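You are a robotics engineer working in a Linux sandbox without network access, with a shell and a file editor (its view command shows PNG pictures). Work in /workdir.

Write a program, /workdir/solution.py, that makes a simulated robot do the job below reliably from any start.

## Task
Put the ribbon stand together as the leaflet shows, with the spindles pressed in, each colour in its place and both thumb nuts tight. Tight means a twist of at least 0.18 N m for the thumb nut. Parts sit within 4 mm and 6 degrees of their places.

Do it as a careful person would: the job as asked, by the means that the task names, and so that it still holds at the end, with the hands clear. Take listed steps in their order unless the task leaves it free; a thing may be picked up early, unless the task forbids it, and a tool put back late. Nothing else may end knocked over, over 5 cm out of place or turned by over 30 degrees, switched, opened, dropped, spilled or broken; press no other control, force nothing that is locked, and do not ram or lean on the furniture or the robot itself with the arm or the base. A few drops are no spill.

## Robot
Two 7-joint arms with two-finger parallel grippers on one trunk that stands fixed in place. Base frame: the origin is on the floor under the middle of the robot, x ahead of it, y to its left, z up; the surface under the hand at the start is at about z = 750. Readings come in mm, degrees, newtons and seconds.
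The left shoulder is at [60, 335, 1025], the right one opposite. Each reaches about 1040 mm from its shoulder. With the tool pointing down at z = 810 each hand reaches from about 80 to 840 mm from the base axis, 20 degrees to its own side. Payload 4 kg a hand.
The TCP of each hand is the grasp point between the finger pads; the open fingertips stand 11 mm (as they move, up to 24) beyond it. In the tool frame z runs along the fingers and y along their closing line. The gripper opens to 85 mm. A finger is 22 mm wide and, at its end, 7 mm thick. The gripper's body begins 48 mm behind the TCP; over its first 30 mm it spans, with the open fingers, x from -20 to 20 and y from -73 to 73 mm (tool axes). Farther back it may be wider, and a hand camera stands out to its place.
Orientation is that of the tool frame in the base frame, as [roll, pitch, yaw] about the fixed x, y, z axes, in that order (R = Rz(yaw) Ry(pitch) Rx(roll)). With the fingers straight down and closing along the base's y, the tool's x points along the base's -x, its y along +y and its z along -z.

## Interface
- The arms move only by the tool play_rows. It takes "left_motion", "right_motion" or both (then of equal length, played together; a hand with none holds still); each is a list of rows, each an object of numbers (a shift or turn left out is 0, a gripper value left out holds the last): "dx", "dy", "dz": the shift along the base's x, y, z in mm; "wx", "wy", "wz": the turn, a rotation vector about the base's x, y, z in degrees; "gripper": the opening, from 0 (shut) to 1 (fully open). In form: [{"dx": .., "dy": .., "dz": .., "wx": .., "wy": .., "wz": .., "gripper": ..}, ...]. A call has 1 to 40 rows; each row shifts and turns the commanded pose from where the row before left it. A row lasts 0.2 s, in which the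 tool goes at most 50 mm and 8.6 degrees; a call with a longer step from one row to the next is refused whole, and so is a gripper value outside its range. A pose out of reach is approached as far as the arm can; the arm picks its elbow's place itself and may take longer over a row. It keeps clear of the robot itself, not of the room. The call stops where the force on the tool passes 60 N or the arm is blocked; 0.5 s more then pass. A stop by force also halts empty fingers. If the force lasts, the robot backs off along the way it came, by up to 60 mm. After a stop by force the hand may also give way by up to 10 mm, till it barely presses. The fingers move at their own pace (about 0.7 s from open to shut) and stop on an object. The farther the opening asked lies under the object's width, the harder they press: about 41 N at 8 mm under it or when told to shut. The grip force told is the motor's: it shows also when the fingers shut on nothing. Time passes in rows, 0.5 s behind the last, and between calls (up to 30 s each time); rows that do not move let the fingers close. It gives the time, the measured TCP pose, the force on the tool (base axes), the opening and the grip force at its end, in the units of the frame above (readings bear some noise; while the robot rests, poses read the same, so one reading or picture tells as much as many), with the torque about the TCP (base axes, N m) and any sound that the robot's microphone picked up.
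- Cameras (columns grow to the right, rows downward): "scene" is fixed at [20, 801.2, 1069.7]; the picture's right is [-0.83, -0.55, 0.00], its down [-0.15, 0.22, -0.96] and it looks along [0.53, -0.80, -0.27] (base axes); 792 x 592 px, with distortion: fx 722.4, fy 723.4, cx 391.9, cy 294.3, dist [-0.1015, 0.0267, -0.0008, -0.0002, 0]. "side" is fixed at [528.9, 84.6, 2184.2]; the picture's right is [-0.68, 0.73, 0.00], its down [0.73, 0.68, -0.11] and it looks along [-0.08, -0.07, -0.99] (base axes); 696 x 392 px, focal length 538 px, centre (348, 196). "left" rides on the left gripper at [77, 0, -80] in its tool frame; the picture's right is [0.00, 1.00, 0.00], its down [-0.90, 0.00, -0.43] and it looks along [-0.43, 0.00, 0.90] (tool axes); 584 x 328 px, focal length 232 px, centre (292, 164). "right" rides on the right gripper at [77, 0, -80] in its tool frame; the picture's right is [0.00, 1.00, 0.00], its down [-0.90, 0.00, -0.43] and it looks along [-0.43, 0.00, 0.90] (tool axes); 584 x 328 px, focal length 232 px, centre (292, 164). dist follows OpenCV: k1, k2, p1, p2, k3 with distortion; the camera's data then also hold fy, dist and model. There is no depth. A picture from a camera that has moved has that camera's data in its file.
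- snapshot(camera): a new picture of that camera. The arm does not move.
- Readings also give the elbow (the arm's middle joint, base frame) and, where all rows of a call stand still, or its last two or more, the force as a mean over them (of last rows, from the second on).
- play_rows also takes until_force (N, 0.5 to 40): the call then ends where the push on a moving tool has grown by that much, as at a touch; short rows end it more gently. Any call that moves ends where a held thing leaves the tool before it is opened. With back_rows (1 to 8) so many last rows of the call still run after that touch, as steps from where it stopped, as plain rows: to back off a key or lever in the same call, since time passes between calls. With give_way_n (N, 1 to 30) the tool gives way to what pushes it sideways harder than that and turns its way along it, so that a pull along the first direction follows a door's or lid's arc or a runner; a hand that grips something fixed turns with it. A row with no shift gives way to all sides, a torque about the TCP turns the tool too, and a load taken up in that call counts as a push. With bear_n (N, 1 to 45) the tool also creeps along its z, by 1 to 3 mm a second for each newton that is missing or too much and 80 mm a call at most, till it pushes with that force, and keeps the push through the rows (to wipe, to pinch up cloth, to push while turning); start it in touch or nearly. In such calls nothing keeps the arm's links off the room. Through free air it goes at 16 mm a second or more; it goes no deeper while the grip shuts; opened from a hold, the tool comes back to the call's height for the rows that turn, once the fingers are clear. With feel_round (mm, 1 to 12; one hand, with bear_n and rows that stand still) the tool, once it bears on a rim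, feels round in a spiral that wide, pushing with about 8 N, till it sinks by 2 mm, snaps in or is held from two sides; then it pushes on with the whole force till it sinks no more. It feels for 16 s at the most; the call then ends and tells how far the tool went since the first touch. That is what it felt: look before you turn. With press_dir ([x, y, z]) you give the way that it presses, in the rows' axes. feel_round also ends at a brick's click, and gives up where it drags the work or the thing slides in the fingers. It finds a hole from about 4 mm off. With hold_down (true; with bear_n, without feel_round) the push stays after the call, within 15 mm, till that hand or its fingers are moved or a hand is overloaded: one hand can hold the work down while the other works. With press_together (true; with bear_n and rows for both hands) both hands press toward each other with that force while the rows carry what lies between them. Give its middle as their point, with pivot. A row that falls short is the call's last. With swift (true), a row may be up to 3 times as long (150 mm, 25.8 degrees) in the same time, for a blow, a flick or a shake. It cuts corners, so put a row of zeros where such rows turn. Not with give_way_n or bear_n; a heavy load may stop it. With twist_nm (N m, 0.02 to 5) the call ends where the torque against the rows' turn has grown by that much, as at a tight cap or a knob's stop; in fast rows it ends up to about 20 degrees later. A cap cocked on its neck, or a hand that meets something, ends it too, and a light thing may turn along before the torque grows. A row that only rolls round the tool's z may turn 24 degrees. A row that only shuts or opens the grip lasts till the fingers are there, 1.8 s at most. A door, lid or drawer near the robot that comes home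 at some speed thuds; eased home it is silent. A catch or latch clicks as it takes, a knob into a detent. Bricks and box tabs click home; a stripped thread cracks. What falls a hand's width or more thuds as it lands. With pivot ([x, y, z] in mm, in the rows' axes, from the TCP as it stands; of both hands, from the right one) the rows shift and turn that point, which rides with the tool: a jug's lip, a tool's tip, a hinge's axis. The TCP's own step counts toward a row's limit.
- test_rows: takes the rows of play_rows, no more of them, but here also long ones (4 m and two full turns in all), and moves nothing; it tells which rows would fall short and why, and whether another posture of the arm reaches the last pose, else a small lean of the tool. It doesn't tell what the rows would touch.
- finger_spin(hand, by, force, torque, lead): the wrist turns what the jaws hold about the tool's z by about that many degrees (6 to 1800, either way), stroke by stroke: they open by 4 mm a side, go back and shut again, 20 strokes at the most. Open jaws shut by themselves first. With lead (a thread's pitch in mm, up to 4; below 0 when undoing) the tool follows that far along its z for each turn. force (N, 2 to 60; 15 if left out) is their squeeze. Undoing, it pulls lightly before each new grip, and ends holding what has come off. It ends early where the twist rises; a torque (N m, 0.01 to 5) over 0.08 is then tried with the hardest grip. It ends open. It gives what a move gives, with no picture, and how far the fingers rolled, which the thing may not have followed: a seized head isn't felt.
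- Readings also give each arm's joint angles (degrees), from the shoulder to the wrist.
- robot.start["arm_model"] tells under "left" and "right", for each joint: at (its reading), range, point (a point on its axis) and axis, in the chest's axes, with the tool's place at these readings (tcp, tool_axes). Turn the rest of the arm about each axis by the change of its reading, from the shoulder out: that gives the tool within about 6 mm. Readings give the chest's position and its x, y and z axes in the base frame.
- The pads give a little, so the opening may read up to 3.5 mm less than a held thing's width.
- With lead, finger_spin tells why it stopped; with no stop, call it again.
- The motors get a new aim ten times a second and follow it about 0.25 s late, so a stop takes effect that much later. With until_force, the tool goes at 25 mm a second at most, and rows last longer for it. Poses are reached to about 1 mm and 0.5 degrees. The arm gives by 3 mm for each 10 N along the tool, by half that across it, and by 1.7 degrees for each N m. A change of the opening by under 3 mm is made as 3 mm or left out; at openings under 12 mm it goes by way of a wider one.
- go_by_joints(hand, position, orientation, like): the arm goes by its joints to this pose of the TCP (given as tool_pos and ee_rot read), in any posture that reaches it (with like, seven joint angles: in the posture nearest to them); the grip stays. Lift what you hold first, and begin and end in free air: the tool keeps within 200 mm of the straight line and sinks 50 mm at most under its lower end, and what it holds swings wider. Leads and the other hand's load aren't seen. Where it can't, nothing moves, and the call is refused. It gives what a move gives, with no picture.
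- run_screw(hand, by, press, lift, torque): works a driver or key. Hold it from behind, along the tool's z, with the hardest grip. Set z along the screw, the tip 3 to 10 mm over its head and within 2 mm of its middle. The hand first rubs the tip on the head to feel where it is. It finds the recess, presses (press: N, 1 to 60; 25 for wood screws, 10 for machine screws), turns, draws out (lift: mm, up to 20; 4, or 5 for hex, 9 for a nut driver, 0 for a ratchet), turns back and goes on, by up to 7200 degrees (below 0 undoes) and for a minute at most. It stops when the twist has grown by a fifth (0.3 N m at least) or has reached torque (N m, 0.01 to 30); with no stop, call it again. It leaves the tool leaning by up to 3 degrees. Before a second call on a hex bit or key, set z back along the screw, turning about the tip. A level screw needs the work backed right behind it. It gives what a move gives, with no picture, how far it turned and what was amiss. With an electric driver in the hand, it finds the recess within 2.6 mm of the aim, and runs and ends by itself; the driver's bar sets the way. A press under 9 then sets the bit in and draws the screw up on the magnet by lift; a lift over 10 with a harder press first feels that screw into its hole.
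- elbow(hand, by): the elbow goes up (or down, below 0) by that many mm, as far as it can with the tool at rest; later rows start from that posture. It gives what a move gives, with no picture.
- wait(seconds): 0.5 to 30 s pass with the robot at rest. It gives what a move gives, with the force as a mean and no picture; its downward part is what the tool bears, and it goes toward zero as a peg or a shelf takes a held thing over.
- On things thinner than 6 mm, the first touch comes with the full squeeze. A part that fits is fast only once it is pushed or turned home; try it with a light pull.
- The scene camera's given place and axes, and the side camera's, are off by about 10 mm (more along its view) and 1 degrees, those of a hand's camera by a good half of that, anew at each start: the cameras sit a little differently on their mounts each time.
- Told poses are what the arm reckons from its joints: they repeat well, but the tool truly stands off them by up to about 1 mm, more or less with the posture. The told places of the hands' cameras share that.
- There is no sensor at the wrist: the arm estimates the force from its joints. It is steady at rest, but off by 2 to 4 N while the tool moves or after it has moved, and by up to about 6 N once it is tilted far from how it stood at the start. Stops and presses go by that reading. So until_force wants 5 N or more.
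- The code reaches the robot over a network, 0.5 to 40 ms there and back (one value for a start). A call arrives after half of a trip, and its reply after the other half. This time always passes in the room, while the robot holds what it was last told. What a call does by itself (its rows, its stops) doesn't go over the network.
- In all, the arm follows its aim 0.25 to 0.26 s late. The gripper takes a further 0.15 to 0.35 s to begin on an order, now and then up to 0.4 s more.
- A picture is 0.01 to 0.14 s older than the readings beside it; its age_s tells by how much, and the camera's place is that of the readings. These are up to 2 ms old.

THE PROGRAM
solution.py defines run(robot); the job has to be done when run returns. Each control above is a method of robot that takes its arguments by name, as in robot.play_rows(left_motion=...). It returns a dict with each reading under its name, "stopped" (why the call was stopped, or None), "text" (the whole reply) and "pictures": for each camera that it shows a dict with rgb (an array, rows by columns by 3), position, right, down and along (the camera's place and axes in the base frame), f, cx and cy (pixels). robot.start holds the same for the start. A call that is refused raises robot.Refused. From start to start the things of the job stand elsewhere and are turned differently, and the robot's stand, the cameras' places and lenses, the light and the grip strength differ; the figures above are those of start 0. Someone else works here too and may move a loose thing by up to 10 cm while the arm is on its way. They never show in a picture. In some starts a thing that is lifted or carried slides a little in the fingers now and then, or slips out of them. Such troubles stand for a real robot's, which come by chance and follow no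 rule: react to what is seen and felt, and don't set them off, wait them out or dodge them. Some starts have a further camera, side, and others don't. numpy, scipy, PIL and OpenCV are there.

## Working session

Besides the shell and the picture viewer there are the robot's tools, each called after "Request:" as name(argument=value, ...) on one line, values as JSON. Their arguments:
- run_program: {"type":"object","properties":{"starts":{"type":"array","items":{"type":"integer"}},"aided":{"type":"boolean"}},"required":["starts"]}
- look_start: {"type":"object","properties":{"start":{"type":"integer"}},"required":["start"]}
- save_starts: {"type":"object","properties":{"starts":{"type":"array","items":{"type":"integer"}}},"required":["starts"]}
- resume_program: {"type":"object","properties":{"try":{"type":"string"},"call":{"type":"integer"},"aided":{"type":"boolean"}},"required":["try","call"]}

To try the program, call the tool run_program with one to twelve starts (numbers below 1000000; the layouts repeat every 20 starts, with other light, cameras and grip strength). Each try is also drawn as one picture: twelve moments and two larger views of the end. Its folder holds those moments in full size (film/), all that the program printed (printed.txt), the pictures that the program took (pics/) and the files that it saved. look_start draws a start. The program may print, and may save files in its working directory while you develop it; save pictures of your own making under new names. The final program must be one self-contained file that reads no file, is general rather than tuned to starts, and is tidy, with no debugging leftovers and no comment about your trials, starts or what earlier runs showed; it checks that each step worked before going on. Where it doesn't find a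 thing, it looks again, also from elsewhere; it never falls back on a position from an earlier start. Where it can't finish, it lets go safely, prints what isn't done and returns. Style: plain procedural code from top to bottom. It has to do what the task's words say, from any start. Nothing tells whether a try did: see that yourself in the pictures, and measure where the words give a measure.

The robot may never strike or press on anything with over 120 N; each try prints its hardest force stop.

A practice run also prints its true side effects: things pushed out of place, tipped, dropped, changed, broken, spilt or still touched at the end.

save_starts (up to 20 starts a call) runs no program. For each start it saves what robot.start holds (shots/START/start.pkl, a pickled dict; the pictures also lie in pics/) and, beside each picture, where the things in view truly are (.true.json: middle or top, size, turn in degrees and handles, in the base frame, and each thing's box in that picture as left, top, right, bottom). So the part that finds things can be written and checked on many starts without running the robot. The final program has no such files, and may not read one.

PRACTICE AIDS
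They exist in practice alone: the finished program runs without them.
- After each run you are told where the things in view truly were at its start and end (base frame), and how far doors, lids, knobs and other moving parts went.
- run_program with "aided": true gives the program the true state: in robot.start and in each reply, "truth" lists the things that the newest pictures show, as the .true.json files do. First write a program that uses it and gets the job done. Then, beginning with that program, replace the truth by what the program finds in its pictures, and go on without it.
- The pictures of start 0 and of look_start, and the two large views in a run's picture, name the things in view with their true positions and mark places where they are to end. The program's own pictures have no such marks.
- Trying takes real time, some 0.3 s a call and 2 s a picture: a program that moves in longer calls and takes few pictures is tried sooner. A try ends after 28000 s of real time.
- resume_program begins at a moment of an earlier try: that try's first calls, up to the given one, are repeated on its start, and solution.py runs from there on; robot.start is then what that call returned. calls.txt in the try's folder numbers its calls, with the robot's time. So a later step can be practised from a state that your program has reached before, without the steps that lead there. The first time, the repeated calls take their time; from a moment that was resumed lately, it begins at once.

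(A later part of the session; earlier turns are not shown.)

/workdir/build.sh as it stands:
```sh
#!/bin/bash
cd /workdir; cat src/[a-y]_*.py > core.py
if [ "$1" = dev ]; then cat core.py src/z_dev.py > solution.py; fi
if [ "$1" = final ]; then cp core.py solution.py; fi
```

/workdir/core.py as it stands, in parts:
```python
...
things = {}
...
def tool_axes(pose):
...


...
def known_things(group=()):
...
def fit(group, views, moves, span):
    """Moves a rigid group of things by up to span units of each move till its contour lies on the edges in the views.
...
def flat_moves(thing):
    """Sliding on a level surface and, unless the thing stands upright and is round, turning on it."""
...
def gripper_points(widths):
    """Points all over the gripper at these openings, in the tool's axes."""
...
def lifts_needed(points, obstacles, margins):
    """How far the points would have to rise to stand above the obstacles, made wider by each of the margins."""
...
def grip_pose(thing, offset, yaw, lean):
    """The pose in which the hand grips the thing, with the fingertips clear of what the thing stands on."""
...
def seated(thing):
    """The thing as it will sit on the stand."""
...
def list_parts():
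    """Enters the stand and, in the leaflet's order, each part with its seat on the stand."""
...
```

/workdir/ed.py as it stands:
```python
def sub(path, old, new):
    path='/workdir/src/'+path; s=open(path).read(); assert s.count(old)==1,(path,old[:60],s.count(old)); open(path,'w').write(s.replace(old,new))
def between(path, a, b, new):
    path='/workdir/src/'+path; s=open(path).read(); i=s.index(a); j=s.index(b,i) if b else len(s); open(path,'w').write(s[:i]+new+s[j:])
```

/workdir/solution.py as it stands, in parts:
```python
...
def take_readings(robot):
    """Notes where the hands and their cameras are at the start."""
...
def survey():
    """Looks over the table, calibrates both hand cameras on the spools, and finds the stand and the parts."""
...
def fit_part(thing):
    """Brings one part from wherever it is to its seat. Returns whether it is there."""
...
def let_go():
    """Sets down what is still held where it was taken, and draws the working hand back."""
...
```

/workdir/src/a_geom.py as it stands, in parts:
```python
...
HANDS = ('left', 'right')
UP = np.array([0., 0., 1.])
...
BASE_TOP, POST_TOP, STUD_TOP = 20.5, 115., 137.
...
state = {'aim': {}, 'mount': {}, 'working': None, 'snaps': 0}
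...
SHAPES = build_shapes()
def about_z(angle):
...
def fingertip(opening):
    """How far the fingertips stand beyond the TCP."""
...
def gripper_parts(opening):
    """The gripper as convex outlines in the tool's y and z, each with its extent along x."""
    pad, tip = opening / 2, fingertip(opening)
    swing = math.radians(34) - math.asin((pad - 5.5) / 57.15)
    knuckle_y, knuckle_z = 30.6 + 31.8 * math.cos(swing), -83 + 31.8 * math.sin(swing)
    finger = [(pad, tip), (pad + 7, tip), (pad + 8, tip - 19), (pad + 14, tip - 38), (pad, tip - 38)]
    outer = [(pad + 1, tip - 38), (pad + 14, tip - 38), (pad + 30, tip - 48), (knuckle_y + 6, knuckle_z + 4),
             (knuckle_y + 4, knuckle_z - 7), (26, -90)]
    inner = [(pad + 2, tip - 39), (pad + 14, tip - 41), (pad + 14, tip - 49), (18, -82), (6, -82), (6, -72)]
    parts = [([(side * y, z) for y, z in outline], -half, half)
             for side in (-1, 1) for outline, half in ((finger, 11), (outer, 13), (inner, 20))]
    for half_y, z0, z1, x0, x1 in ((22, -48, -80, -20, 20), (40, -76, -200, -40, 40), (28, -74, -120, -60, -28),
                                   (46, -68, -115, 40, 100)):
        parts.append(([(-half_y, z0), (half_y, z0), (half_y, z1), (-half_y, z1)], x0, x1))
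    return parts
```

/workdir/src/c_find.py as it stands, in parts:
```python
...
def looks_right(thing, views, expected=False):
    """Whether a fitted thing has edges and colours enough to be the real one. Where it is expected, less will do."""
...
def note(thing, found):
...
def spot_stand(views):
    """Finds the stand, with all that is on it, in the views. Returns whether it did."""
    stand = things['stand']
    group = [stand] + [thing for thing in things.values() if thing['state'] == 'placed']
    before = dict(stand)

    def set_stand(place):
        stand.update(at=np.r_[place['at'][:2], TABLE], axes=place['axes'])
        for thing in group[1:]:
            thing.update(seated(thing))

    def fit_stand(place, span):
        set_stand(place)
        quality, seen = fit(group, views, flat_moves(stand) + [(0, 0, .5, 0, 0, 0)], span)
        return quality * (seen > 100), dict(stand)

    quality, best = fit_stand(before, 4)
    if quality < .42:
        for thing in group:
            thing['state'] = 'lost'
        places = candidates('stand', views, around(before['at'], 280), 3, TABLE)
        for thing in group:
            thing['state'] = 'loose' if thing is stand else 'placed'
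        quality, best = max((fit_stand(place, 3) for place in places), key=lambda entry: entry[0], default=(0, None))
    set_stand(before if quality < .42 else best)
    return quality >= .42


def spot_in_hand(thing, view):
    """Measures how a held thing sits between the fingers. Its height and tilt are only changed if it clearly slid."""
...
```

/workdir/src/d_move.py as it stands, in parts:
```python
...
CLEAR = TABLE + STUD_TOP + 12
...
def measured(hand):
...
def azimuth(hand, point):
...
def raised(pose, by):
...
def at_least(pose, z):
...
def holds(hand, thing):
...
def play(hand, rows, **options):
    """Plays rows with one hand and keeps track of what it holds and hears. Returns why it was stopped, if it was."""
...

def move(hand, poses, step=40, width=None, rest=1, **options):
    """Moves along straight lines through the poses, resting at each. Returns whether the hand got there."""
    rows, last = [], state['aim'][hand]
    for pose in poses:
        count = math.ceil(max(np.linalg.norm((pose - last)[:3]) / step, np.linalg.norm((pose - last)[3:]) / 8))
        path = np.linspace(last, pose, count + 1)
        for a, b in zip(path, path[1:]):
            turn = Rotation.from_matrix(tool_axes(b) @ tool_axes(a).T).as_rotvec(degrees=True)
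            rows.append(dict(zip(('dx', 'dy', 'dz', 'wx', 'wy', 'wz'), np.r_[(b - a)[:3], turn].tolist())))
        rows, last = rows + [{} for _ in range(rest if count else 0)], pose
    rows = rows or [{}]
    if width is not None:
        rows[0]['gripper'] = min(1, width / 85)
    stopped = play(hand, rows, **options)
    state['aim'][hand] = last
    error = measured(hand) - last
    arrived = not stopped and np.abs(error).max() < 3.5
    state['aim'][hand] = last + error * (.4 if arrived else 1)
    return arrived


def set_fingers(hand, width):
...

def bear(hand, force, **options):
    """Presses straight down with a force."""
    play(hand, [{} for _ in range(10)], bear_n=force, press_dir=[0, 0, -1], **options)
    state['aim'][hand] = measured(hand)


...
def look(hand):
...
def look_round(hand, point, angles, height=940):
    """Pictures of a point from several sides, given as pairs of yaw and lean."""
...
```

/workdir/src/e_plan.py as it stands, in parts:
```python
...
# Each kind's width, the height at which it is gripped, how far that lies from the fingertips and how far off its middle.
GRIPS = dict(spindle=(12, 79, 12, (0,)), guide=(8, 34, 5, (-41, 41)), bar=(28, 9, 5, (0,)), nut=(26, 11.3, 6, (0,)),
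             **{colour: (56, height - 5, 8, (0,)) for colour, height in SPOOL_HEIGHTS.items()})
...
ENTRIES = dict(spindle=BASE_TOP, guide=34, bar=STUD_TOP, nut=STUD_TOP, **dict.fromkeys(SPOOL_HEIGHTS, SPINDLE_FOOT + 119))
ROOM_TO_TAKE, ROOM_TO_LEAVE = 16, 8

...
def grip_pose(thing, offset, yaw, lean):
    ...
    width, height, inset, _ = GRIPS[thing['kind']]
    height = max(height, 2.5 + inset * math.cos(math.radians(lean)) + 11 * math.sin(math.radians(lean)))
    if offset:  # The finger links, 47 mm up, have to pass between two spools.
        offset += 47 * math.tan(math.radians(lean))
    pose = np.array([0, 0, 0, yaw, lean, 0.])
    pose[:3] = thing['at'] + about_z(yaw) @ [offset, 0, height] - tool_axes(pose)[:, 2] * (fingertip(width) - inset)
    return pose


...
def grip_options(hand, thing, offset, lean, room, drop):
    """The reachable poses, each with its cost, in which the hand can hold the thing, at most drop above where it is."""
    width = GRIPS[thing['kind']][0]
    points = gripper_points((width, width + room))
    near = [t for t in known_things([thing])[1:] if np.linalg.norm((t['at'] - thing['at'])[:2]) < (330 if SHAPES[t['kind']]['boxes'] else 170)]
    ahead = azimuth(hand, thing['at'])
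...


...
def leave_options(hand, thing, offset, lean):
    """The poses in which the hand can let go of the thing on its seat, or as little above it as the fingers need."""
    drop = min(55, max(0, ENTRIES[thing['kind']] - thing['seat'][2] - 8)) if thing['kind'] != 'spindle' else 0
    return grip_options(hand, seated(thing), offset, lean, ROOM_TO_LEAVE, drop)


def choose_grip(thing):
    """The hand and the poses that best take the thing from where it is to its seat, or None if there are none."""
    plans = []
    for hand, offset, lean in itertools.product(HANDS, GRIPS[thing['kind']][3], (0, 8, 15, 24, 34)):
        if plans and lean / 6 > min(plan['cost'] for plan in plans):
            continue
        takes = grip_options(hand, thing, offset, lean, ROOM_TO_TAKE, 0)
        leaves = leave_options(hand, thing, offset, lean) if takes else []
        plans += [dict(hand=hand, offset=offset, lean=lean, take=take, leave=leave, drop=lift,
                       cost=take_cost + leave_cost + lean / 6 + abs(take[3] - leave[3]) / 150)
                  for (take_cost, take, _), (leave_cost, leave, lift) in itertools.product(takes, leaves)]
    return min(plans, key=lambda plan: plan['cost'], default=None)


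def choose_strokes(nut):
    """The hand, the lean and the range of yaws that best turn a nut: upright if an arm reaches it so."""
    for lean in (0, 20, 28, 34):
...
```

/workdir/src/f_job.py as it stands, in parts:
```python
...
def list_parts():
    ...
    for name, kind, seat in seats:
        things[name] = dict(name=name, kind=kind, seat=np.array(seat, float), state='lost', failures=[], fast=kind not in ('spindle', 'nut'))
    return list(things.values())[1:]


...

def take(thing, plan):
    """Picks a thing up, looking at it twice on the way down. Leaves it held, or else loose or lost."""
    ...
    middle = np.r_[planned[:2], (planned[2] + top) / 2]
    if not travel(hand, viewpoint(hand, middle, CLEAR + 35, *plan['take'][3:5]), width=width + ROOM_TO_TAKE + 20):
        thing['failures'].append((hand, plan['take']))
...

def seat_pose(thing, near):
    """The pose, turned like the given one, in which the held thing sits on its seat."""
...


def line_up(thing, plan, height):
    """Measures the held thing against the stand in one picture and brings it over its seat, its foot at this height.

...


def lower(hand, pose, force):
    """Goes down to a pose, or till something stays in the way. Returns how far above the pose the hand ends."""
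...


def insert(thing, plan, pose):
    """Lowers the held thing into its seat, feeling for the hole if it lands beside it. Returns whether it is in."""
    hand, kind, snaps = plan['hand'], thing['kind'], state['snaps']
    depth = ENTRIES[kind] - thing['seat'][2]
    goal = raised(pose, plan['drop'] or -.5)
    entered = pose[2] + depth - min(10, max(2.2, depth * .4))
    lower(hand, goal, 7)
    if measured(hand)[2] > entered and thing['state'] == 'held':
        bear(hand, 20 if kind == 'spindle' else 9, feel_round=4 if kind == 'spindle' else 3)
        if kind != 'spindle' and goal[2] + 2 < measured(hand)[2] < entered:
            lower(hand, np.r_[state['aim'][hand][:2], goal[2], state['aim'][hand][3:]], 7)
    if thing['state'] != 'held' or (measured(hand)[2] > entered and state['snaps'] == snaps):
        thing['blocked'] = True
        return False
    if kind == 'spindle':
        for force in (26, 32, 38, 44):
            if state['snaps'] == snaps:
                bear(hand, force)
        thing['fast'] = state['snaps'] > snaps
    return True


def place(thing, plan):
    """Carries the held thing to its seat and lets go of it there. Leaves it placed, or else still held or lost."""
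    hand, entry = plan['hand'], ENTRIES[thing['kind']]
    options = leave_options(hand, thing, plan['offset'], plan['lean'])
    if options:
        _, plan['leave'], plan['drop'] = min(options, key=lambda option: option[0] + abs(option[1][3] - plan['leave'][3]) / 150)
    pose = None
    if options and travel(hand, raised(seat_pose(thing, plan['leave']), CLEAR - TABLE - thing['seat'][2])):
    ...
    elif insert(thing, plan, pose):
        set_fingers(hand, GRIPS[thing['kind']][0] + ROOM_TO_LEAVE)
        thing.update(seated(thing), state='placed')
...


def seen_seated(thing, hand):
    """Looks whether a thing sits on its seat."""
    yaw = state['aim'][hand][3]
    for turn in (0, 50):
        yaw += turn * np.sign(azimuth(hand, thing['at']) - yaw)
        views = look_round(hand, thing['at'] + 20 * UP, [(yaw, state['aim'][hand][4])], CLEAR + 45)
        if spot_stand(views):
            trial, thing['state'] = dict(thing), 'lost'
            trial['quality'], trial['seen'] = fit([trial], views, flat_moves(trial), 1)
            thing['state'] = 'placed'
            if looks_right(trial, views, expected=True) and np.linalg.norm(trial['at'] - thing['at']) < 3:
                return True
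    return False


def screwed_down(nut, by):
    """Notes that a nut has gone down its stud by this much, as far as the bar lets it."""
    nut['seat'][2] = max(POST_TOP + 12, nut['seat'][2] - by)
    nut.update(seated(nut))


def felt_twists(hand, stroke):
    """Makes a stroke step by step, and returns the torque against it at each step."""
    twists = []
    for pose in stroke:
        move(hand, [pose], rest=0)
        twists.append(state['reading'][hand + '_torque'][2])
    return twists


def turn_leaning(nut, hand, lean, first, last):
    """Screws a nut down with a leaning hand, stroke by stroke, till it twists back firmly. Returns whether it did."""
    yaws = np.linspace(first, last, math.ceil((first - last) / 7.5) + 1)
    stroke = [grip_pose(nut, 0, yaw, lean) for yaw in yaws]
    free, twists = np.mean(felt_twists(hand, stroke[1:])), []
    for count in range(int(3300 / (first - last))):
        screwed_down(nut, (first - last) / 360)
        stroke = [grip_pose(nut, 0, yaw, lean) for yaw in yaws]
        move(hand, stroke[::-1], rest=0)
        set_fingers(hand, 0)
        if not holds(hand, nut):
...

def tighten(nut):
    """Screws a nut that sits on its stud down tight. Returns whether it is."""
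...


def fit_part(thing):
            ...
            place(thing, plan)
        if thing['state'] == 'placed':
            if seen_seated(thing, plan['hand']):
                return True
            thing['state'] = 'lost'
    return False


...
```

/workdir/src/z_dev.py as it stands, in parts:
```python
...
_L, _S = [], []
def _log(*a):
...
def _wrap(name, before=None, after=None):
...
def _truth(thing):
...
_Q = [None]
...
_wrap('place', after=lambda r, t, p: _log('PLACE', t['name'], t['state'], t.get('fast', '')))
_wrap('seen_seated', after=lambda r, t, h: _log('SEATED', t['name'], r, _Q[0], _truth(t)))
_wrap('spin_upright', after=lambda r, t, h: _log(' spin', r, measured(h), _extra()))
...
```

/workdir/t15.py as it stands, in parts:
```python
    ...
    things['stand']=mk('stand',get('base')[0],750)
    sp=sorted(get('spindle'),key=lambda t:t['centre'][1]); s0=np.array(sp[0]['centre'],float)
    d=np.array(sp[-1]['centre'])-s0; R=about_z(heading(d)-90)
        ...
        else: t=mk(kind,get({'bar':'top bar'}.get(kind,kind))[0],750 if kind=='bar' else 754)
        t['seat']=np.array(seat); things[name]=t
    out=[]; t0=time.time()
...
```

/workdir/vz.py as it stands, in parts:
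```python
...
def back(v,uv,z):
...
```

```bash
cd /workdir && cp -r src src_015 && cat > p1.py <<'E'
from ed import *
sub('a_geom.py', "finger = [(pad, tip), (pad + 7, tip), (pad + 8, tip - 19), (pad + 14, tip - 38), (pad, tip - 38)]",
    "finger = [(pad, tip), (pad + 7, tip), (pad + 12, tip - 5), (pad + 30, tip - 48), (pad, tip - 38)]")
sub('e_plan.py', "near = [t for t in known_things([thing])[1:] if np.linalg.norm((t['at'] - thing['at'])[:2]) < (330 if SHAPES[t['kind']]['boxes'] else 170)]",
    "near = [t for t in known_things() if t['name'] != thing['name']\n            and np.linalg.norm((t['at'] - thing['at'])[:2]) < (330 if SHAPES[t['kind']]['boxes'] else 170)]")
E
python p1.py && sed -i "s/t\['seat'\]=np.array(seat);/t['seat']=np.array(seat); t['name']=name;/; s/^    sp=sorted/    things['stand']['name']='stand'; sp=sorted/" t15.py && ./build.sh && (python t15.py 0 1 2 3 4 5 6 7 8 9 > /tmp/a.txt & python t15.py 10 11 12 13 14 15 16 17 18 19 > /tmp/b.txt; wait; cat /tmp/a.txt /tmp/b.txt)
```

```text
0 [515.   0.] 0 3s spi:l0/-29/-36c0 spi:l0/-30/-27c0 spi:l0/-24/-33c0 whi:l0/-29/-52d7c1 yel:r0/15/19d21c2 bla:l0/-36/-49d28c3 red:r0/20/49c0 gre:l0/-35/-35c0 ora:r0/41/52d7c1 pin:l0/-20/-44c0 pur:r0/27/27c0 blu:r0/36/52c0 bro:l0/-41/-41c0 gui:r0/90/90d3c5 bar:r0/88/90c1 nut:l0/-11/-15c0 T:l0/150 nut:l0/-1/-13c1 T:r0/150
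1 [562.  48.] -74 3s spi:l0/-31/-34c1 spi:l0/-32/-31c0 spi:l0/-10/-13c0 whi:l0/-6/-10d7c1 yel:r0/21/20d21c2 bla:l0/-27/-21d28c3 red:r8/22/26c1 gre:l0/-18/-23c0 ora:r0/33/31d7c1 pin:l0/4/-2c0 pur:r0/28/28c0 blu:r0/30/31c0 bro:l0/-18/-21c0 gui:r0/90/16d3c6 bar:NONE nut:l8/-5/-7c1 T:l0/150 nut:l0/-26/-26c0 T:r0/150
2 [515.  50.] 0 3s spi:l0/-31/-39c0 spi:l0/-32/-31c0 spi:l0/-18/-38c0 whi:l0/-15/-55d7c1 yel:r0/21/23d21c2 bla:l0/-27/-54d28c3 red:r0/31/53c1 gre:l0/-26/-31c0 ora:r0/49/49d7c1 pin:l0/-12/-47c0 pur:r0/36/39c0 blu:r0/46/49c0 bro:l0/-34/-46c0 gui:r0/90/90d3c5 bar:r0/96/90c1 nut:l0/-5/-10c0 T:l0/150 nut:l0/-2/-9c0 T:r0/150
3 [565.   0.] 0 3s spi:l0/-37/-34c0 spi:l0/-31/-33c0 spi:l8/-25/-31c1 whi:l0/-25/-50d7c1 yel:r0/11/9d21c2 bla:l0/-35/-55d28c4 red:r0/22/55c1 gre:l0/-32/-33c0 ora:r0/40/50d7c1 pin:l0/-22/-42c0 pur:r0/25/25c0 blu:r0/36/50c0 bro:l0/-40/-47c1 gui:r0/87/90d3c5 bar:l0/-88/-90c1 nut:l0/-11/-13c0 T:l0/150 nut:l8/1/-26c2 T:r0/150
4 [542. 127.] 91 2s spi:l0/-33/-34c0 spi:l0/29/10c0 spi:l0/3/-2c0 whi:l0/8/6d7c1 yel:r0/29/29d21c4 bla:l0/26/14d28c3 red:r0/33/34c0 gre:l0/-6/-6c0 ora:l0/-36/-34d7c1 pin:l0/7/6c0 pur:l0/-41/-38c0 blu:l0/-38/-34c0 bro:l0/-2/-2c0 gui:l0/-90/1d3c5 bar:l0/-84/1c1 nut:l0/-9/-13c0 T:l0/150 nut:l0/-5/-9c0 T:l0/150
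5 [515.   0.] 0 3s spi:l0/-36/-36c0 spi:l0/-30/-27c0 spi:l0/-23/-33c0 whi:l0/-28/-52d7c1 yel:r0/19/19d21c2 bla:l0/-35/-49d28c3 red:r0/20/49c0 gre:r0/44/43c0 ora:r0/41/52d7c1 pin:l0/-19/-44c0 pur:r0/27/27c0 blu:r0/36/52c0 bro:l0/-40/-41c0 gui:r0/90/90d3c5 bar:r0/86/90c1 nut:l0/-11/-15c0 T:l0/150 nut:l0/-8/-13c1 T:r0/150
6 [665.  50.] 0 3s spi:l0/-31/-34c2 spi:l8/22/-17c2 spi:l15/-21/-31c3 whi:l0/-20/-50d7c1 yel:r34/18/16c7 bla:l8/-28/-47d28c6 red:r24/30/37c4 gre:l8/-31/-33c1 ora:r8/44/66d7c3 pin:l0/-18/-42c0 pur:l8/-39/-41c1 blu:r8/40/58c2 bro:l15/-33/-39c3 gui:r0/90/90d3c6 bar:l0/-88/-90c3 nut:l0/-12/-14c0 T:l0/150 nut:l15/0/-34c3 T:r0/150
7 [615.   0.] 0 3s spi:l0/-36/-40c0 spi:l8/-38/-38c2 spi:l15/-17/-20c3 whi:l0/-29/-48d7c1 yel:r0/22/22d21c3 bla:l8/-35/-44d28c5 red:r8/23/44c2 gre:l0/-30/-30c1 ora:r0/40/48d7c1 pin:l0/-23/-40c0 pur:r0/31/30c1 blu:r0/35/48c0 bro:l8/-31/-36c2 gui:r0/90/90d3c5 bar:r0/89/90c2 nut:l0/-9/-12c0 T:l0/150 nut:l15/2/-23c3 T:r0/150
8 [615. 100.] 0 3s spi:l0/-34/-39c0 spi:l0/-29/-30c0 spi:l8/-15/-29c2 whi:l0/-18/-55d7c1 yel:r8/30/29d21c5 bla:l0/-29/-53d28c3 red:r24/36/42c4 gre:l0/-25/-30c0 ora:r0/50/56d7c2 pin:l0/38/41c0 pur:l0/-32/-30c0 blu:r0/48/56c1 bro:l0/-28/-45c0 gui:r0/90/90d3c5 bar:l0/-86/-90c1 nut:l0/-8/-10c0 T:l0/150 nut:l8/-3/-9c1 T:r0/150
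9 [565. 100.] 0 3s spi:l0/-33/-32c0 spi:l0/-36/-32c0 spi:l0/-14/-39c0 whi:l0/-17/-48d7c1 yel:r0/26/24d21c4 bla:l0/-28/-55d28c3 red:r15/37/37c3 gre:l0/-25/-32c0 ora:r0/44/50d7c1 pin:l0/40/40c0 pur:l0/-35/-32c0 blu:r0/50/50c0 bro:l0/-27/-47c0 gui:r0/90/90d3c5 bar:l0/-90/-90c1 nut:l0/-7/-11c0 T:l0/150 nut:l0/-4/-3c0 T:r0/150
10 [615. 100.] 0 3s spi:l0/-34/-39c0 spi:l0/-29/-30c0 spi:l8/-15/-29c2 whi:l0/-18/-55d7c1 yel:r8/32/37d21c5 bla:l0/-29/-53d28c3 red:r24/36/42c4 gre:l0/-25/-30c0 ora:r0/49/56d7c2 pin:l0/38/41c0 pur:l0/-32/-30c0 blu:r0/47/56c1 bro:l0/-28/-45c0 gui:r0/88/90d3c5 bar:l0/-92/-90c1 nut:l0/-8/-10c0 T:l0/150 nut:l8/-3/-9c1 T:r0/150
11 [678.  13.] -87 3s spi:l24/4/-26c4 spi:l15/18/3c3 spi:l0/-9/-9c0 whi:l24/-21/-26d4c6 yel:r8/21/20d21c4 bla:l0/-27/-25d28c3 red:r24/7/10c4 gre:r8/45/36c2 ora:r0/23/23d7c1 pin:l24/-7/-10c4 pur:r8/30/28c1 blu:r0/11/15c0 bro:l0/-23/-25c0 gui:r8/90/3d5c8 bar:r8/89/3c3 nut:l24/-9/-24c6 T:l34/80 nut:l0/-22/-19c0 T:r0/150
12 [665. 150.] 0 3s spi:l0/-30/-33c0 spi:l8/23/15c1 spi:l8/-12/-31c2 whi:l0/-15/-49d7c1 yel:r34/17/14c7 bla:l0/-39/-55d28c5 red:l15/-52/-73c4 gre:l0/-27/-33c0 ora:l8/-48/-47d7c4 pin:l0/41/47c0 pur:l0/-26/-25c0 blu:l8/-48/-47c1 bro:l8/-23/-39c2 gui:r15/90/90d6c9 bar:l0/-91/-90c2 nut:l0/5/3c0 T:l0/150 nut:l8/2/-3c1 T:l20/150
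13 [685.  37.] -102 3s spi:l24/9/-25c4 spi:l15/15/5c3 spi:l0/-12/-13c0 whi:l24/-24/-41d4c6 yel:r8/22/22d21c5 bla:l0/-28/-29d28c3 red:r24/6/10c4 gre:l8/-16/-19c1 ora:r0/29/26d7c1 pin:l24/-0/-1c4 pur:l8/-35/-35c1 blu:r0/25/26c0 bro:l0/-18/-21c0 gui:r15/90/-12d6c11 bar:l8/-89/-12c3 nut:r34/39/40c6 T:r34/90 nut:l0/-17/-14c0 T:l0/150
14 [665.  50.] 0 3s spi:l0/-31/-34c2 spi:l8/22/-17c2 spi:l15/-21/-31c3 whi:l0/-20/-50d7c1 yel:r34/16/16c7 bla:l8/-29/-47d28c6 red:r24/30/37c4 gre:l8/-31/-33c1 ora:r8/44/66d7c3 pin:l0/-19/-42c0 pur:l8/-39/-41c1 blu:r8/40/58c2 bro:l15/-34/-39c3 gui:r0/90/90d3c6 bar:l0/-90/-90c3 nut:l0/-4/-6c0 T:l0/150 nut:l15/0/-34c3 T:r0/150
15 [615.   0.] 0 3s spi:l0/-36/-40c0 spi:l8/-39/-38c2 spi:l15/-17/-20c3 whi:l0/-29/-48d7c1 yel:r0/21/22d21c3 bla:l8/-34/-44d28c5 red:r8/23/44c2 gre:l0/-30/-30c1 ora:r0/39/48d7c1 pin:l0/-22/-40c0 pur:r0/30/30c1 blu:r0/35/48c0 bro:l8/-31/-36c2 gui:r0/90/90d3c5 bar:r0/81/90c2 nut:l0/-10/-12c0 T:l0/150 nut:l15/2/-23c3 T:r0/150
16 [665. 100.] 0 3s spi:l0/-34/-38c1 spi:l8/27/11c2 spi:l15/-17/-27c3 whi:l0/-19/-54d7c1 yel:r24/35/59d18c7 bla:l8/-22/-43d28c5 red:l24/-46/42c5 gre:l0/-33/-37c1 ora:r8/49/62d7c4 pin:l0/44/42c0 pur:l0/-37/-37c1 blu:l15/-49/-51c3 bro:l8/-28/-35c1 gui:r8/90/90d5c8 bar:l0/-90/-90c2 nut:l0/0/-1c0 T:l0/150 nut:l15/-3/-7c3 T:r20/150
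17 [565. 100.] 0 3s spi:l0/-33/-32c0 spi:l0/-36/-32c0 spi:l0/-14/-39c0 whi:l0/-17/-48d7c1 yel:r0/22/24d21c4 bla:l0/-28/-55d28c3 red:r15/37/37c3 gre:l0/-25/-32c0 ora:r0/44/50d7c1 pin:l0/40/40c0 pur:l0/-35/-32c0 blu:r0/50/50c0 bro:l0/-27/-47c0 gui:r0/90/90d3c5 bar:l0/-89/-90c1 nut:l0/-7/-11c0 T:l0/150 nut:l0/-4/-3c0 T:r0/150
18 [565.   0.] 0 3s spi:l0/-28/-34c0 spi:l0/-30/-33c0 spi:l8/-24/-31c1 whi:l0/-26/-50d7c1 yel:r0/10/9d21c2 bla:l0/-35/-55d28c4 red:r0/22/55c1 gre:l0/-32/-33c0 ora:r0/40/50d7c1 pin:l0/-22/-42c0 pur:r0/24/25c0 blu:r0/35/50c0 bro:l0/-40/-47c1 gui:r0/90/90d3c5 bar:r0/87/90c1 nut:l0/-10/-13c0 T:l0/150 nut:l8/1/-26c2 T:r0/150
19 [615. 150.] 0 3s spi:l0/-29/-34c0 spi:l0/32/14c0 spi:l0/-11/-33c0 whi:l0/48/54d7c1 yel:r34/18/16c7 bla:l0/-31/-49d28c3 red:l8/-54/-58c3 gre:l0/-26/-34c0 ora:l0/-50/-49d7c2 pin:l0/43/46c0 pur:l0/-36/-34c0 blu:l0/-50/-49c0 bro:l0/-22/-41c0 gui:r8/90/90d5c7 bar:l0/-86/-90c1 nut:l0/5/3c0 T:l0/150 nut:l0/58/3c1 T:l0/150
```

```bash
cd /workdir && cat > t43.py <<'E'
from off import *
import core
ps=list_parts(); things['stand'].update(at=np.array([600,0,750.]),axes=np.eye(3),state='loose')
for p in ps[:13]: p.update(seated(p),state='placed')
g=seated(things['guide'])
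near=known_things()
for lean in (0,8,15):
  for off in (-41,41):
    for name,w in (('shut',(8,8)),('open',(8,16))):
        out=[]
        for sh in (-9,-6,-3,0,3,6,9):
            pose=grip_pose(g,off,90,lean)+[0,sh,0,0,0,0]
            P=gripper_points(w)@tool_axes(pose).T+pose[:3]
            out.append(lifts_needed(P,near,(0,1.2))[0].round(1))
        print(lean,off,name,out)
E
python t43.py
```

```text
0 -41 shut [np.float64(3.3), np.float64(-2.8), np.float64(-8.9), np.float64(-27.0), np.float64(-8.9), np.float64(-2.8), np.float64(3.3)]
0 -41 open [np.float64(9.2), np.float64(2.8), np.float64(-3.6), np.float64(-27.0), np.float64(-3.6), np.float64(2.8), np.float64(9.2)]
0 41 shut [np.float64(3.3), np.float64(-2.8), np.float64(-8.9), np.float64(-27.0), np.float64(-8.9), np.float64(-2.8), np.float64(3.3)]
0 41 open [np.float64(9.2), np.float64(2.8), np.float64(-3.6), np.float64(-27.0), np.float64(-3.6), np.float64(2.8), np.float64(9.2)]
8 -41 shut [np.float64(5.6), np.float64(-0.4), np.float64(-0.4), np.float64(-6.5), np.float64(-17.2), np.float64(-4.1), np.float64(2.0)]
8 -41 open [np.float64(11.5), np.float64(5.1), np.float64(-0.4), np.float64(-6.5), np.float64(-14.0), np.float64(1.5), np.float64(7.9)]
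8 41 shut [np.float64(5.6), np.float64(-0.4), np.float64(-0.4), np.float64(-6.5), np.float64(-17.2), np.float64(-4.1), np.float64(2.0)]
8 41 open [np.float64(11.5), np.float64(5.1), np.float64(-0.4), np.float64(-6.5), np.float64(-14.0), np.float64(1.5), np.float64(7.9)]
15 -41 shut [np.float64(8.5), np.float64(2.5), np.float64(2.5), np.float64(-3.4), np.float64(-9.3), np.float64(-15.2), np.float64(1.7)]
15 -41 open [np.float64(8.6), np.float64(8.0), np.float64(2.5), np.float64(-3.4), np.float64(-4.4), np.float64(-5.0), np.float64(7.5)]
15 41 shut [np.float64(8.5), np.float64(2.5), np.float64(2.5), np.float64(-3.4), np.float64(-9.3), np.float64(-15.2), np.float64(1.7)]
15 41 open [np.float64(8.6), np.float64(8.0), np.float64(2.5), np.float64(-3.4), np.float64(-4.4), np.float64(-5.0), np.float64(7.5)]
```

```bash
cd /workdir && cat > p2.py <<'E'
from ed import *
# planner
sub('e_plan.py', "bar=(28, 9, 5, (0,)), nut", "bar=(28, 9, 5, (0, -55, 55)), nut")
sub('e_plan.py', "ROOM_TO_TAKE, ROOM_TO_LEAVE = 16, 8", "WIDE_ROOM, NARROW_ROOM = 16, 8")
sub('e_plan.py', """    if offset:  # The finger links, 47 mm up, have to pass between two spools.
        offset += 47 * math.tan(math.radians(lean))
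    pose = np.array([0, 0, 0, yaw, lean, 0.])
    pose[:3] = thing['at'] + about_z(yaw) @ [offset, 0, height] - tool_axes(pose)[:, 2] * (fingertip(width) - inset)
""", """    if thing['kind'] == 'guide':  # The finger links, 58 mm up, have to pass between two spools.
        offset += 58 * math.tan(math.radians(lean))
    offset *= np.sign(about_z(yaw)[:, 0] @ thing['axes'][:, 1])
    pose = np.array([0, 0, 0, yaw, lean, 0.])
    pose[:3] = thing['at'] + thing['axes'] @ [0, offset, height] - tool_axes(pose)[:, 2] * (fingertip(width) - inset)
""")
sub('e_plan.py', "lean, ROOM_TO_LEAVE, drop)", "lean, NARROW_ROOM, drop)")
between('e_plan.py', "def choose_grip(thing):", "def choose_strokes", '''def choose_grip(thing):
    """The hand and the poses that best take the thing from where it is to its seat, or None if there are none."""
    plans = []
    for lean, room, offset, hand in itertools.product((0, 8, 15, 24, 34), (WIDE_ROOM, NARROW_ROOM), GRIPS[thing['kind']][3], HANDS):
        extra = lean / 6 + abs(offset) / 50 + 3 * (room == NARROW_ROOM)
        if plans and extra > min(plan['cost'] for plan in plans):
            continue
        takes = grip_options(hand, thing, offset, lean, room, 0)
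        leaves = leave_options(hand, thing, offset, lean) if takes else []
        plans += [dict(hand=hand, offset=offset, lean=lean, room=room, take=take, leave=leave, drop=lift,
                       cost=take_cost + leave_cost + extra + abs(take[3] - leave[3]) / 150)
                  for (take_cost, take, _), (leave_cost, leave, lift) in itertools.product(takes, leaves)]
    return min(plans, key=lambda plan: plan['cost'], default=None)


''')
# moving
sub('d_move.py', '''def move(hand, poses, step=40, width=None, rest=1, **options):
    """Moves along straight lines through the poses, resting at each. Returns whether the hand got there."""''',
'''def move(hand, poses, step=40, width=None, rest=1, trim=.4, **options):
    """Moves along straight lines through the poses, resting at each. Returns whether the hand got there.

    The next move makes up for the share trim of what the hand ends off its aim."""''')
sub('d_move.py', "error * (.4 if arrived else 1)", "error * (trim if arrived else 1)")
sub('d_move.py', '''def bear(hand, force, **options):
    """Presses straight down with a force."""
    play(hand, [{} for _ in range(10)], bear_n=force, press_dir=[0, 0, -1], **options)''',
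'''def bear(hand, force, turns=(0,) * 10, **options):
    """Presses straight down with a force, and meanwhile makes these small turns about the vertical."""
    play(hand, [{'wz': turn} for turn in turns], bear_n=force, press_dir=[0, 0, -1], **options)''')
# stand
sub('c_find.py', """    def fit_stand(place, span):
        set_stand(place)
        quality, seen = fit(group, views, flat_moves(stand) + [(0, 0, .5, 0, 0, 0)], span)
        return quality * (seen > 100), dict(stand)

    quality, best = fit_stand(before, 4)""", """    def fit_stand(place, span, least_seen):
        set_stand(place)
        quality, seen = fit(group, views, flat_moves(stand) + [(0, 0, .5, 0, 0, 0)], span)
        return quality * (seen > least_seen), dict(stand)

    quality, best = fit_stand(before, 4, 40)""")
sub('c_find.py', "fit_stand(place, 3) for", "fit_stand(place, 3, 100) for")
# job
s=open('src/f_job.py').read()
i,j=s.index('def take('),s.index('def seat_pose')
s=s[:i]+s[i:j].replace("ROOM_TO_TAKE","plan['room']")+s[j:]
s=s.replace('ROOM_TO_TAKE','WIDE_ROOM').replace('ROOM_TO_LEAVE','NARROW_ROOM')
open('src/f_job.py','w').write(s)
sub('f_job.py', "state='lost', failures=[], fast=kind not in ('spindle', 'nut'))", "state='lost', failures=[], turned=0,\n                            fast=kind not in ('spindle', 'nut'))")
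between('f_job.py', "def line_up(", "def lower(", '''def toward_hand(guide, pose):
    """A shift of 1 mm along the seated guide, from its middle toward a hand in this pose."""
    along = things['stand']['axes'][:, 1]
    return np.r_[along * np.sign(along @ (pose[:3] - seated(guide)['at'])), 0, 0, 0]


def line_up(thing, plan, height):
    """Measures the held thing against the stand in one picture and brings it over its seat, its foot at this height.

    The guide is kept 4 mm short of the nearer channel's end. Returns the pose that seats it so, or None on a mishap."""
    hand = plan['hand']
    if thing['state'] != 'held':
        return None
    view = look(hand)
    if thing['kind'] != 'guide' or thing['blocked']:
        spot_in_hand(thing, view)
    if not spot_stand([view]):
        return None
    pose = seat_pose(thing, plan['leave'])
    if thing['kind'] == 'guide':
        pose -= 4 * toward_hand(thing, pose)
    above = raised(pose, height - thing['seat'][2])
    if np.abs(above - state['aim'][hand])[[0, 1, 3]].max() > 15:
        return None
    move(hand, [at_least(above, state['aim'][hand][2]), above], step=20)
    return pose if thing['state'] == 'held' and np.abs(measured(hand) - above).max() < 3 else None


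''')
between('f_job.py', "def insert(", "def place(", '''def insert(thing, plan, pose):
    """Lowers the held thing into its seat, feeling for the hole if it lands beside it. Returns whether it is in."""
    hand, kind, snaps = plan['hand'], thing['kind'], state['snaps']
    depth = ENTRIES[kind] - thing['seat'][2]
    goal = raised(pose, 5.5 if kind == 'guide' else plan['drop'] or -.5)
    entered = pose[2] + depth - min(10, max(2.2, depth * .35))
    lower(hand, goal, 7)
    if measured(hand)[2] > entered and thing['state'] == 'held':
        bear(hand, 20 if kind == 'spindle' else 9, feel_round=4 if kind == 'spindle' else 3)
        if kind != 'spindle' and goal[2] + 2 < measured(hand)[2] < entered:
            lower(hand, np.r_[state['aim'][hand][:2], goal[2], state['aim'][hand][3:]], 7)
    if kind == 'bar':
        entered = pose[2] + 5
        if measured(hand)[2] > entered and thing['state'] == 'held':  # One end is on its stud, the other has to find its own.
            bear(hand, 7, turns=[.25] * 5 + [-.25] * 10 + [.25] * 5)
    if thing['state'] != 'held' or (measured(hand)[2] > entered and state['snaps'] == snaps):
        thing['blocked'] = True
        return False
    if kind == 'guide':  # With the nearer end against its channel's end, the other one is over its own channel.
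        move(hand, [at_least(state['aim'][hand], goal[2]) + 6.5 * toward_hand(thing, pose)], step=1.5, trim=0, until_force=8)
    if kind == 'spindle':
        for force in (26, 32, 38, 44):
            if state['snaps'] == snaps:
                bear(hand, force)
        thing['fast'] = state['snaps'] > snaps
    return True


''')
between('f_job.py', "def seen_seated(", "def tighten(", '''def seen_seated(thing, hand):
    """Looks, from more sides if need be, whether a thing sits on its seat. Leaves it placed, or else loose or lost.

    A long thing is seen from in front of the stand, which shows whether an end is still up."""
    yaw, lean = state['aim'][hand][3:5]
    is_long, astray = bool(SHAPES[thing['kind']]['boxes']), None
    for turn in np.array([0, 45, 90]) * math.copysign(1, azimuth(hand, thing['at']) - yaw):
        thing.update(seated(thing), state='loose')
        across, along, _ = thing['axes'].T
        point = thing['at'] + 20 * UP - across * is_long * (1000 - thing['at'][2]) / 2
        views = look_round(hand, point, [(yaw + turn, lean)], CLEAR + 45)
        found_stand = spot_stand(views)
        thing.update(seated(thing), state='lost')
        if found_stand:
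            trial = dict(thing)
            moves = [np.r_[along, 0, 0, 0] / 2, np.r_[UP, 0, 0, 0], np.r_[0, 0, 0, across] / 100] if is_long else flat_moves(trial)
            trial['quality'], trial['seen'] = fit([trial], views, moves, 12 if is_long else 1)
            if looks_right(trial, views, expected=True):
                if np.linalg.norm(trial['at'] - thing['at']) < 3.5:
                    thing['state'] = 'placed'
                    return True
                astray = trial
    if astray:
        note(thing, astray)
    return False


def note_turn(nut, angle):
    """Notes that a nut was turned down its stud by this angle, as far as the bar lets it."""
    nut['turned'] += angle
    nut['seat'][2] = max(POST_TOP + 12, nut['seat'][2] - angle / 360)
    nut.update(seated(nut))


def felt_twists(hand, stroke):
    """Makes a stroke step by step, and returns the torque against it at each step."""
    twists = []
    for pose in stroke:
        move(hand, [pose], rest=0, trim=0)
        twists.append(state['reading'][hand + '_torque'][2])
    return twists


def turn_leaning(nut, hand, lean, first, last):
    """Screws a nut down with a leaning hand, stroke by stroke, till it twists back firmly. Returns whether it did."""
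    yaws = np.linspace(first, last, math.ceil((first - last) / 7.5) + 1)
    stroke = [grip_pose(nut, 0, yaw, lean) for yaw in yaws]
    free, twists = np.mean(felt_twists(hand, stroke[1:])), []
    for _ in range(int(3600 / (first - last))):
        stroke = [grip_pose(nut, 0, yaw, lean) for yaw in yaws]
        move(hand, stroke[::-1], rest=0)
        set_fingers(hand, 0)
        if not holds(hand, nut):
            break
        if nut['turned'] > 1700:
            twists += felt_twists(hand, stroke[1:])
        else:
            move(hand, stroke[1:], rest=0, trim=0)
        if not holds(hand, nut):
            break
        set_fingers(hand, GRIPS['nut'][0] + 10)
        note_turn(nut, first - last)
        if nut['turned'] > 2500 and np.mean(twists[-24:]) - free > .17:
            return True
    return False


def spin_upright(nut, hand):
    """Screws a nut down with an upright hand till it has run down its stud and twists back. Returns whether it did."""
    for _ in range(5):
        state['reading'] = state['robot'].finger_spin(hand=hand, by=900, torque=.25, lead=1, force=25)
        state['aim'][hand][3] = azimuth(hand, nut['at'])
        state['aim'][hand] = measured(hand)
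        note_turn(nut, abs(state['reading']['fingers rolled']))
        if state['reading']['stopped']:
            break
    return 'twist' in str(state['reading']['stopped']) and nut['turned'] > 1700


''')
sub('f_job.py', """        if thing['state'] == 'placed':
            if seen_seated(thing, plan['hand']):
                return True
            thing['state'] = 'lost'
    return False""", """        at_seat = np.linalg.norm((thing['at'] - seated(thing)['at'])[:2]) < 15
        if thing['state'] in ('placed', 'lost') and at_seat and seen_seated(thing, plan['hand']):
            return True
    return False""")
E
python p2.py && ./build.sh && python t15.py 1 11 12 13 && grep -n "fingers rolled" -r runs/0*/printed.txt | head -3
```

```text
1 [562.  48.] -74 2s spi:l0/-31/-34c1 spi:l0/-32/-31c0 spi:l0/-10/-13c0 whi:l0/-6/-10d7c1 yel:r0/21/20d21c2 bla:l0/-27/-21d28c3 red:r8/22/26c1 gre:l0/-18/-23c0 ora:r0/33/31d7c1 pin:l0/4/-2c0 pur:r0/28/28c0 blu:r0/30/31c0 bro:l0/-18/-21c0 gui:r0/90/16d3c6 bar:l0/-90/16c2 nut:l8/-5/-7c1 T:l0/150 nut:l0/-26/-26c0 T:r0/150
11 [678.  13.] -87 3s spi:l24/4/-26c4 spi:l15/18/3c3 spi:l0/-9/-9c0 whi:l24/-21/-26d4c6 yel:r8/21/20d21c4 bla:l0/-27/-25d28c3 red:r24/7/10c4 gre:r8/45/36c2 ora:r0/23/23d7c1 pin:l24/-7/-10c4 pur:r8/30/28c1 blu:r0/11/15c0 bro:l0/-23/-25c0 gui:r8/90/3d2c7 bar:r0/89/3c2 nut:l24/-9/-24c6 T:l34/80 nut:l0/-22/-19c0 T:r0/150
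12 [665. 150.] 0 3s spi:l0/-30/-33c0 spi:l8/23/15c1 spi:l8/-12/-31c2 whi:l0/-15/-49d7c1 yel:r34/17/14c7 bla:l0/-39/-55d28c5 red:l15/-52/-73c4 gre:l0/-27/-33c0 ora:l8/-48/-47d7c4 pin:l0/41/47c0 pur:l0/-26/-25c0 blu:l8/-48/-47c1 bro:l8/-23/-39c2 gui:r15/90/90d6c10 bar:l0/-91/-90c2 nut:l0/5/3c0 T:l0/150 nut:l8/2/-3c1 T:l20/150
13 [685.  37.] -102 4s spi:l24/9/-25c4 spi:l15/15/5c3 spi:l0/-12/-13c0 whi:l24/-24/-41d4c6 yel:r8/22/22d21c5 bla:l0/-28/-29d28c3 red:r24/6/10c4 gre:l8/-16/-19c1 ora:r0/29/26d7c1 pin:l24/-0/-1c4 pur:l8/-35/-35c1 blu:r0/25/26c0 bro:l0/-18/-21c0 gui:r24/90/-12d6c11 bar:l0/-89/-12c2 nut:r34/39/40c6 T:r34/90 nut:l0/-17/-14c0 T:l0/150
runs/008_start0/printed.txt:33:227.7 spin [533.2, 131.5, 910.8] [-179.9, 0.2, 135.3] F [-0.5, -0.1, -0.1] T [-0.05, -0.12, 0.04] o 38.3 0.1  ['fingers rolled: 360.0', 'strokes: 3']
runs/008_start0/printed.txt:34:['right_finger_force', 'right_joint angles', 'right_elbow', 'chest position', 'chest axes', 'fingers rolled', 'strokes', 'truth', 'pictures']
runs/008_start0/printed.txt:35:287.2 spin [533.0, 131.4, 909.7] [179.8, -0.3, 134.6] F [1.6, -0.4, -1.6] T [0.02, 0.15, 0.04] o 38.3 0.0  ['fingers rolled: 720.0', 'strokes: 5']
```

```bash
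cd /workdir && python - <<'E'
from ed import *
sub('e_plan.py', """links, 58 mm up, have to pass between two spools.
        offset += 58 *""", """links, 47 mm up, have to pass between two spools.
        offset += 47 *""")
sub('z_dev.py', "_log('SEATED', t['name'], r, _Q[0], _truth(t))", "_log('SEATED', t['name'], r, t['state'], _Q[0], _truth(t))")
E
cat > exp_long.py <<'E'

# ---- experiment: guide and bar with induced errors
_ERR = [None]
_seat_pose = seat_pose
def seat_pose(thing, near):
    pose = _seat_pose(thing, near)
    if _ERR[0] is not None:
        dx, dy, dyaw = _ERR[0]
        d = things['stand']['axes'] @ [dx, 0, 0] + dy * toward_hand(thing, pose + np.r_[things['stand']['axes'][:, 1], 0, 0, 0])[:3]
        pose = pose + np.r_[d, dyaw, 0, 0]
    return pose
_wrap('insert', after=lambda r, *a: (_ERR.__setitem__(0, None), _log('INSERT', r)))
def _run(robot):
    parts = list_parts(); take_readings(robot)
    if not survey(): print('survey failed'); return
    out = []
    for name, errs in (('guide', [(0, 0, 0), (0, 3.5, 0), (0, -3.5, 0), (3.5, 0, 0), (0, -8, 0)]), ('bar', [(0, 0, 0), (0, 0, .7), (2.2, 0, 0), (0, 2.2, 0)])):
        for e in errs:
            t = things[name]; _ERR[0] = e; t0 = state['reading']['clock']; n0 = len(_L)
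            _log('TRIAL', name, e)
            if t['state'] == 'placed': t['state'] = 'loose'
            ok = fit_part(t)
            out.append(f"{name}{e}:{ok}/{sum('INSERT' in l for l in _L[n0:])}/{_truth(t)[9:]}")
            if not ok: break
    let_go()
    print(' | '.join(out))
E
./build.sh dev && cat exp_long.py >> solution.py && python -c "import solution"
```

```text
(no output)
```

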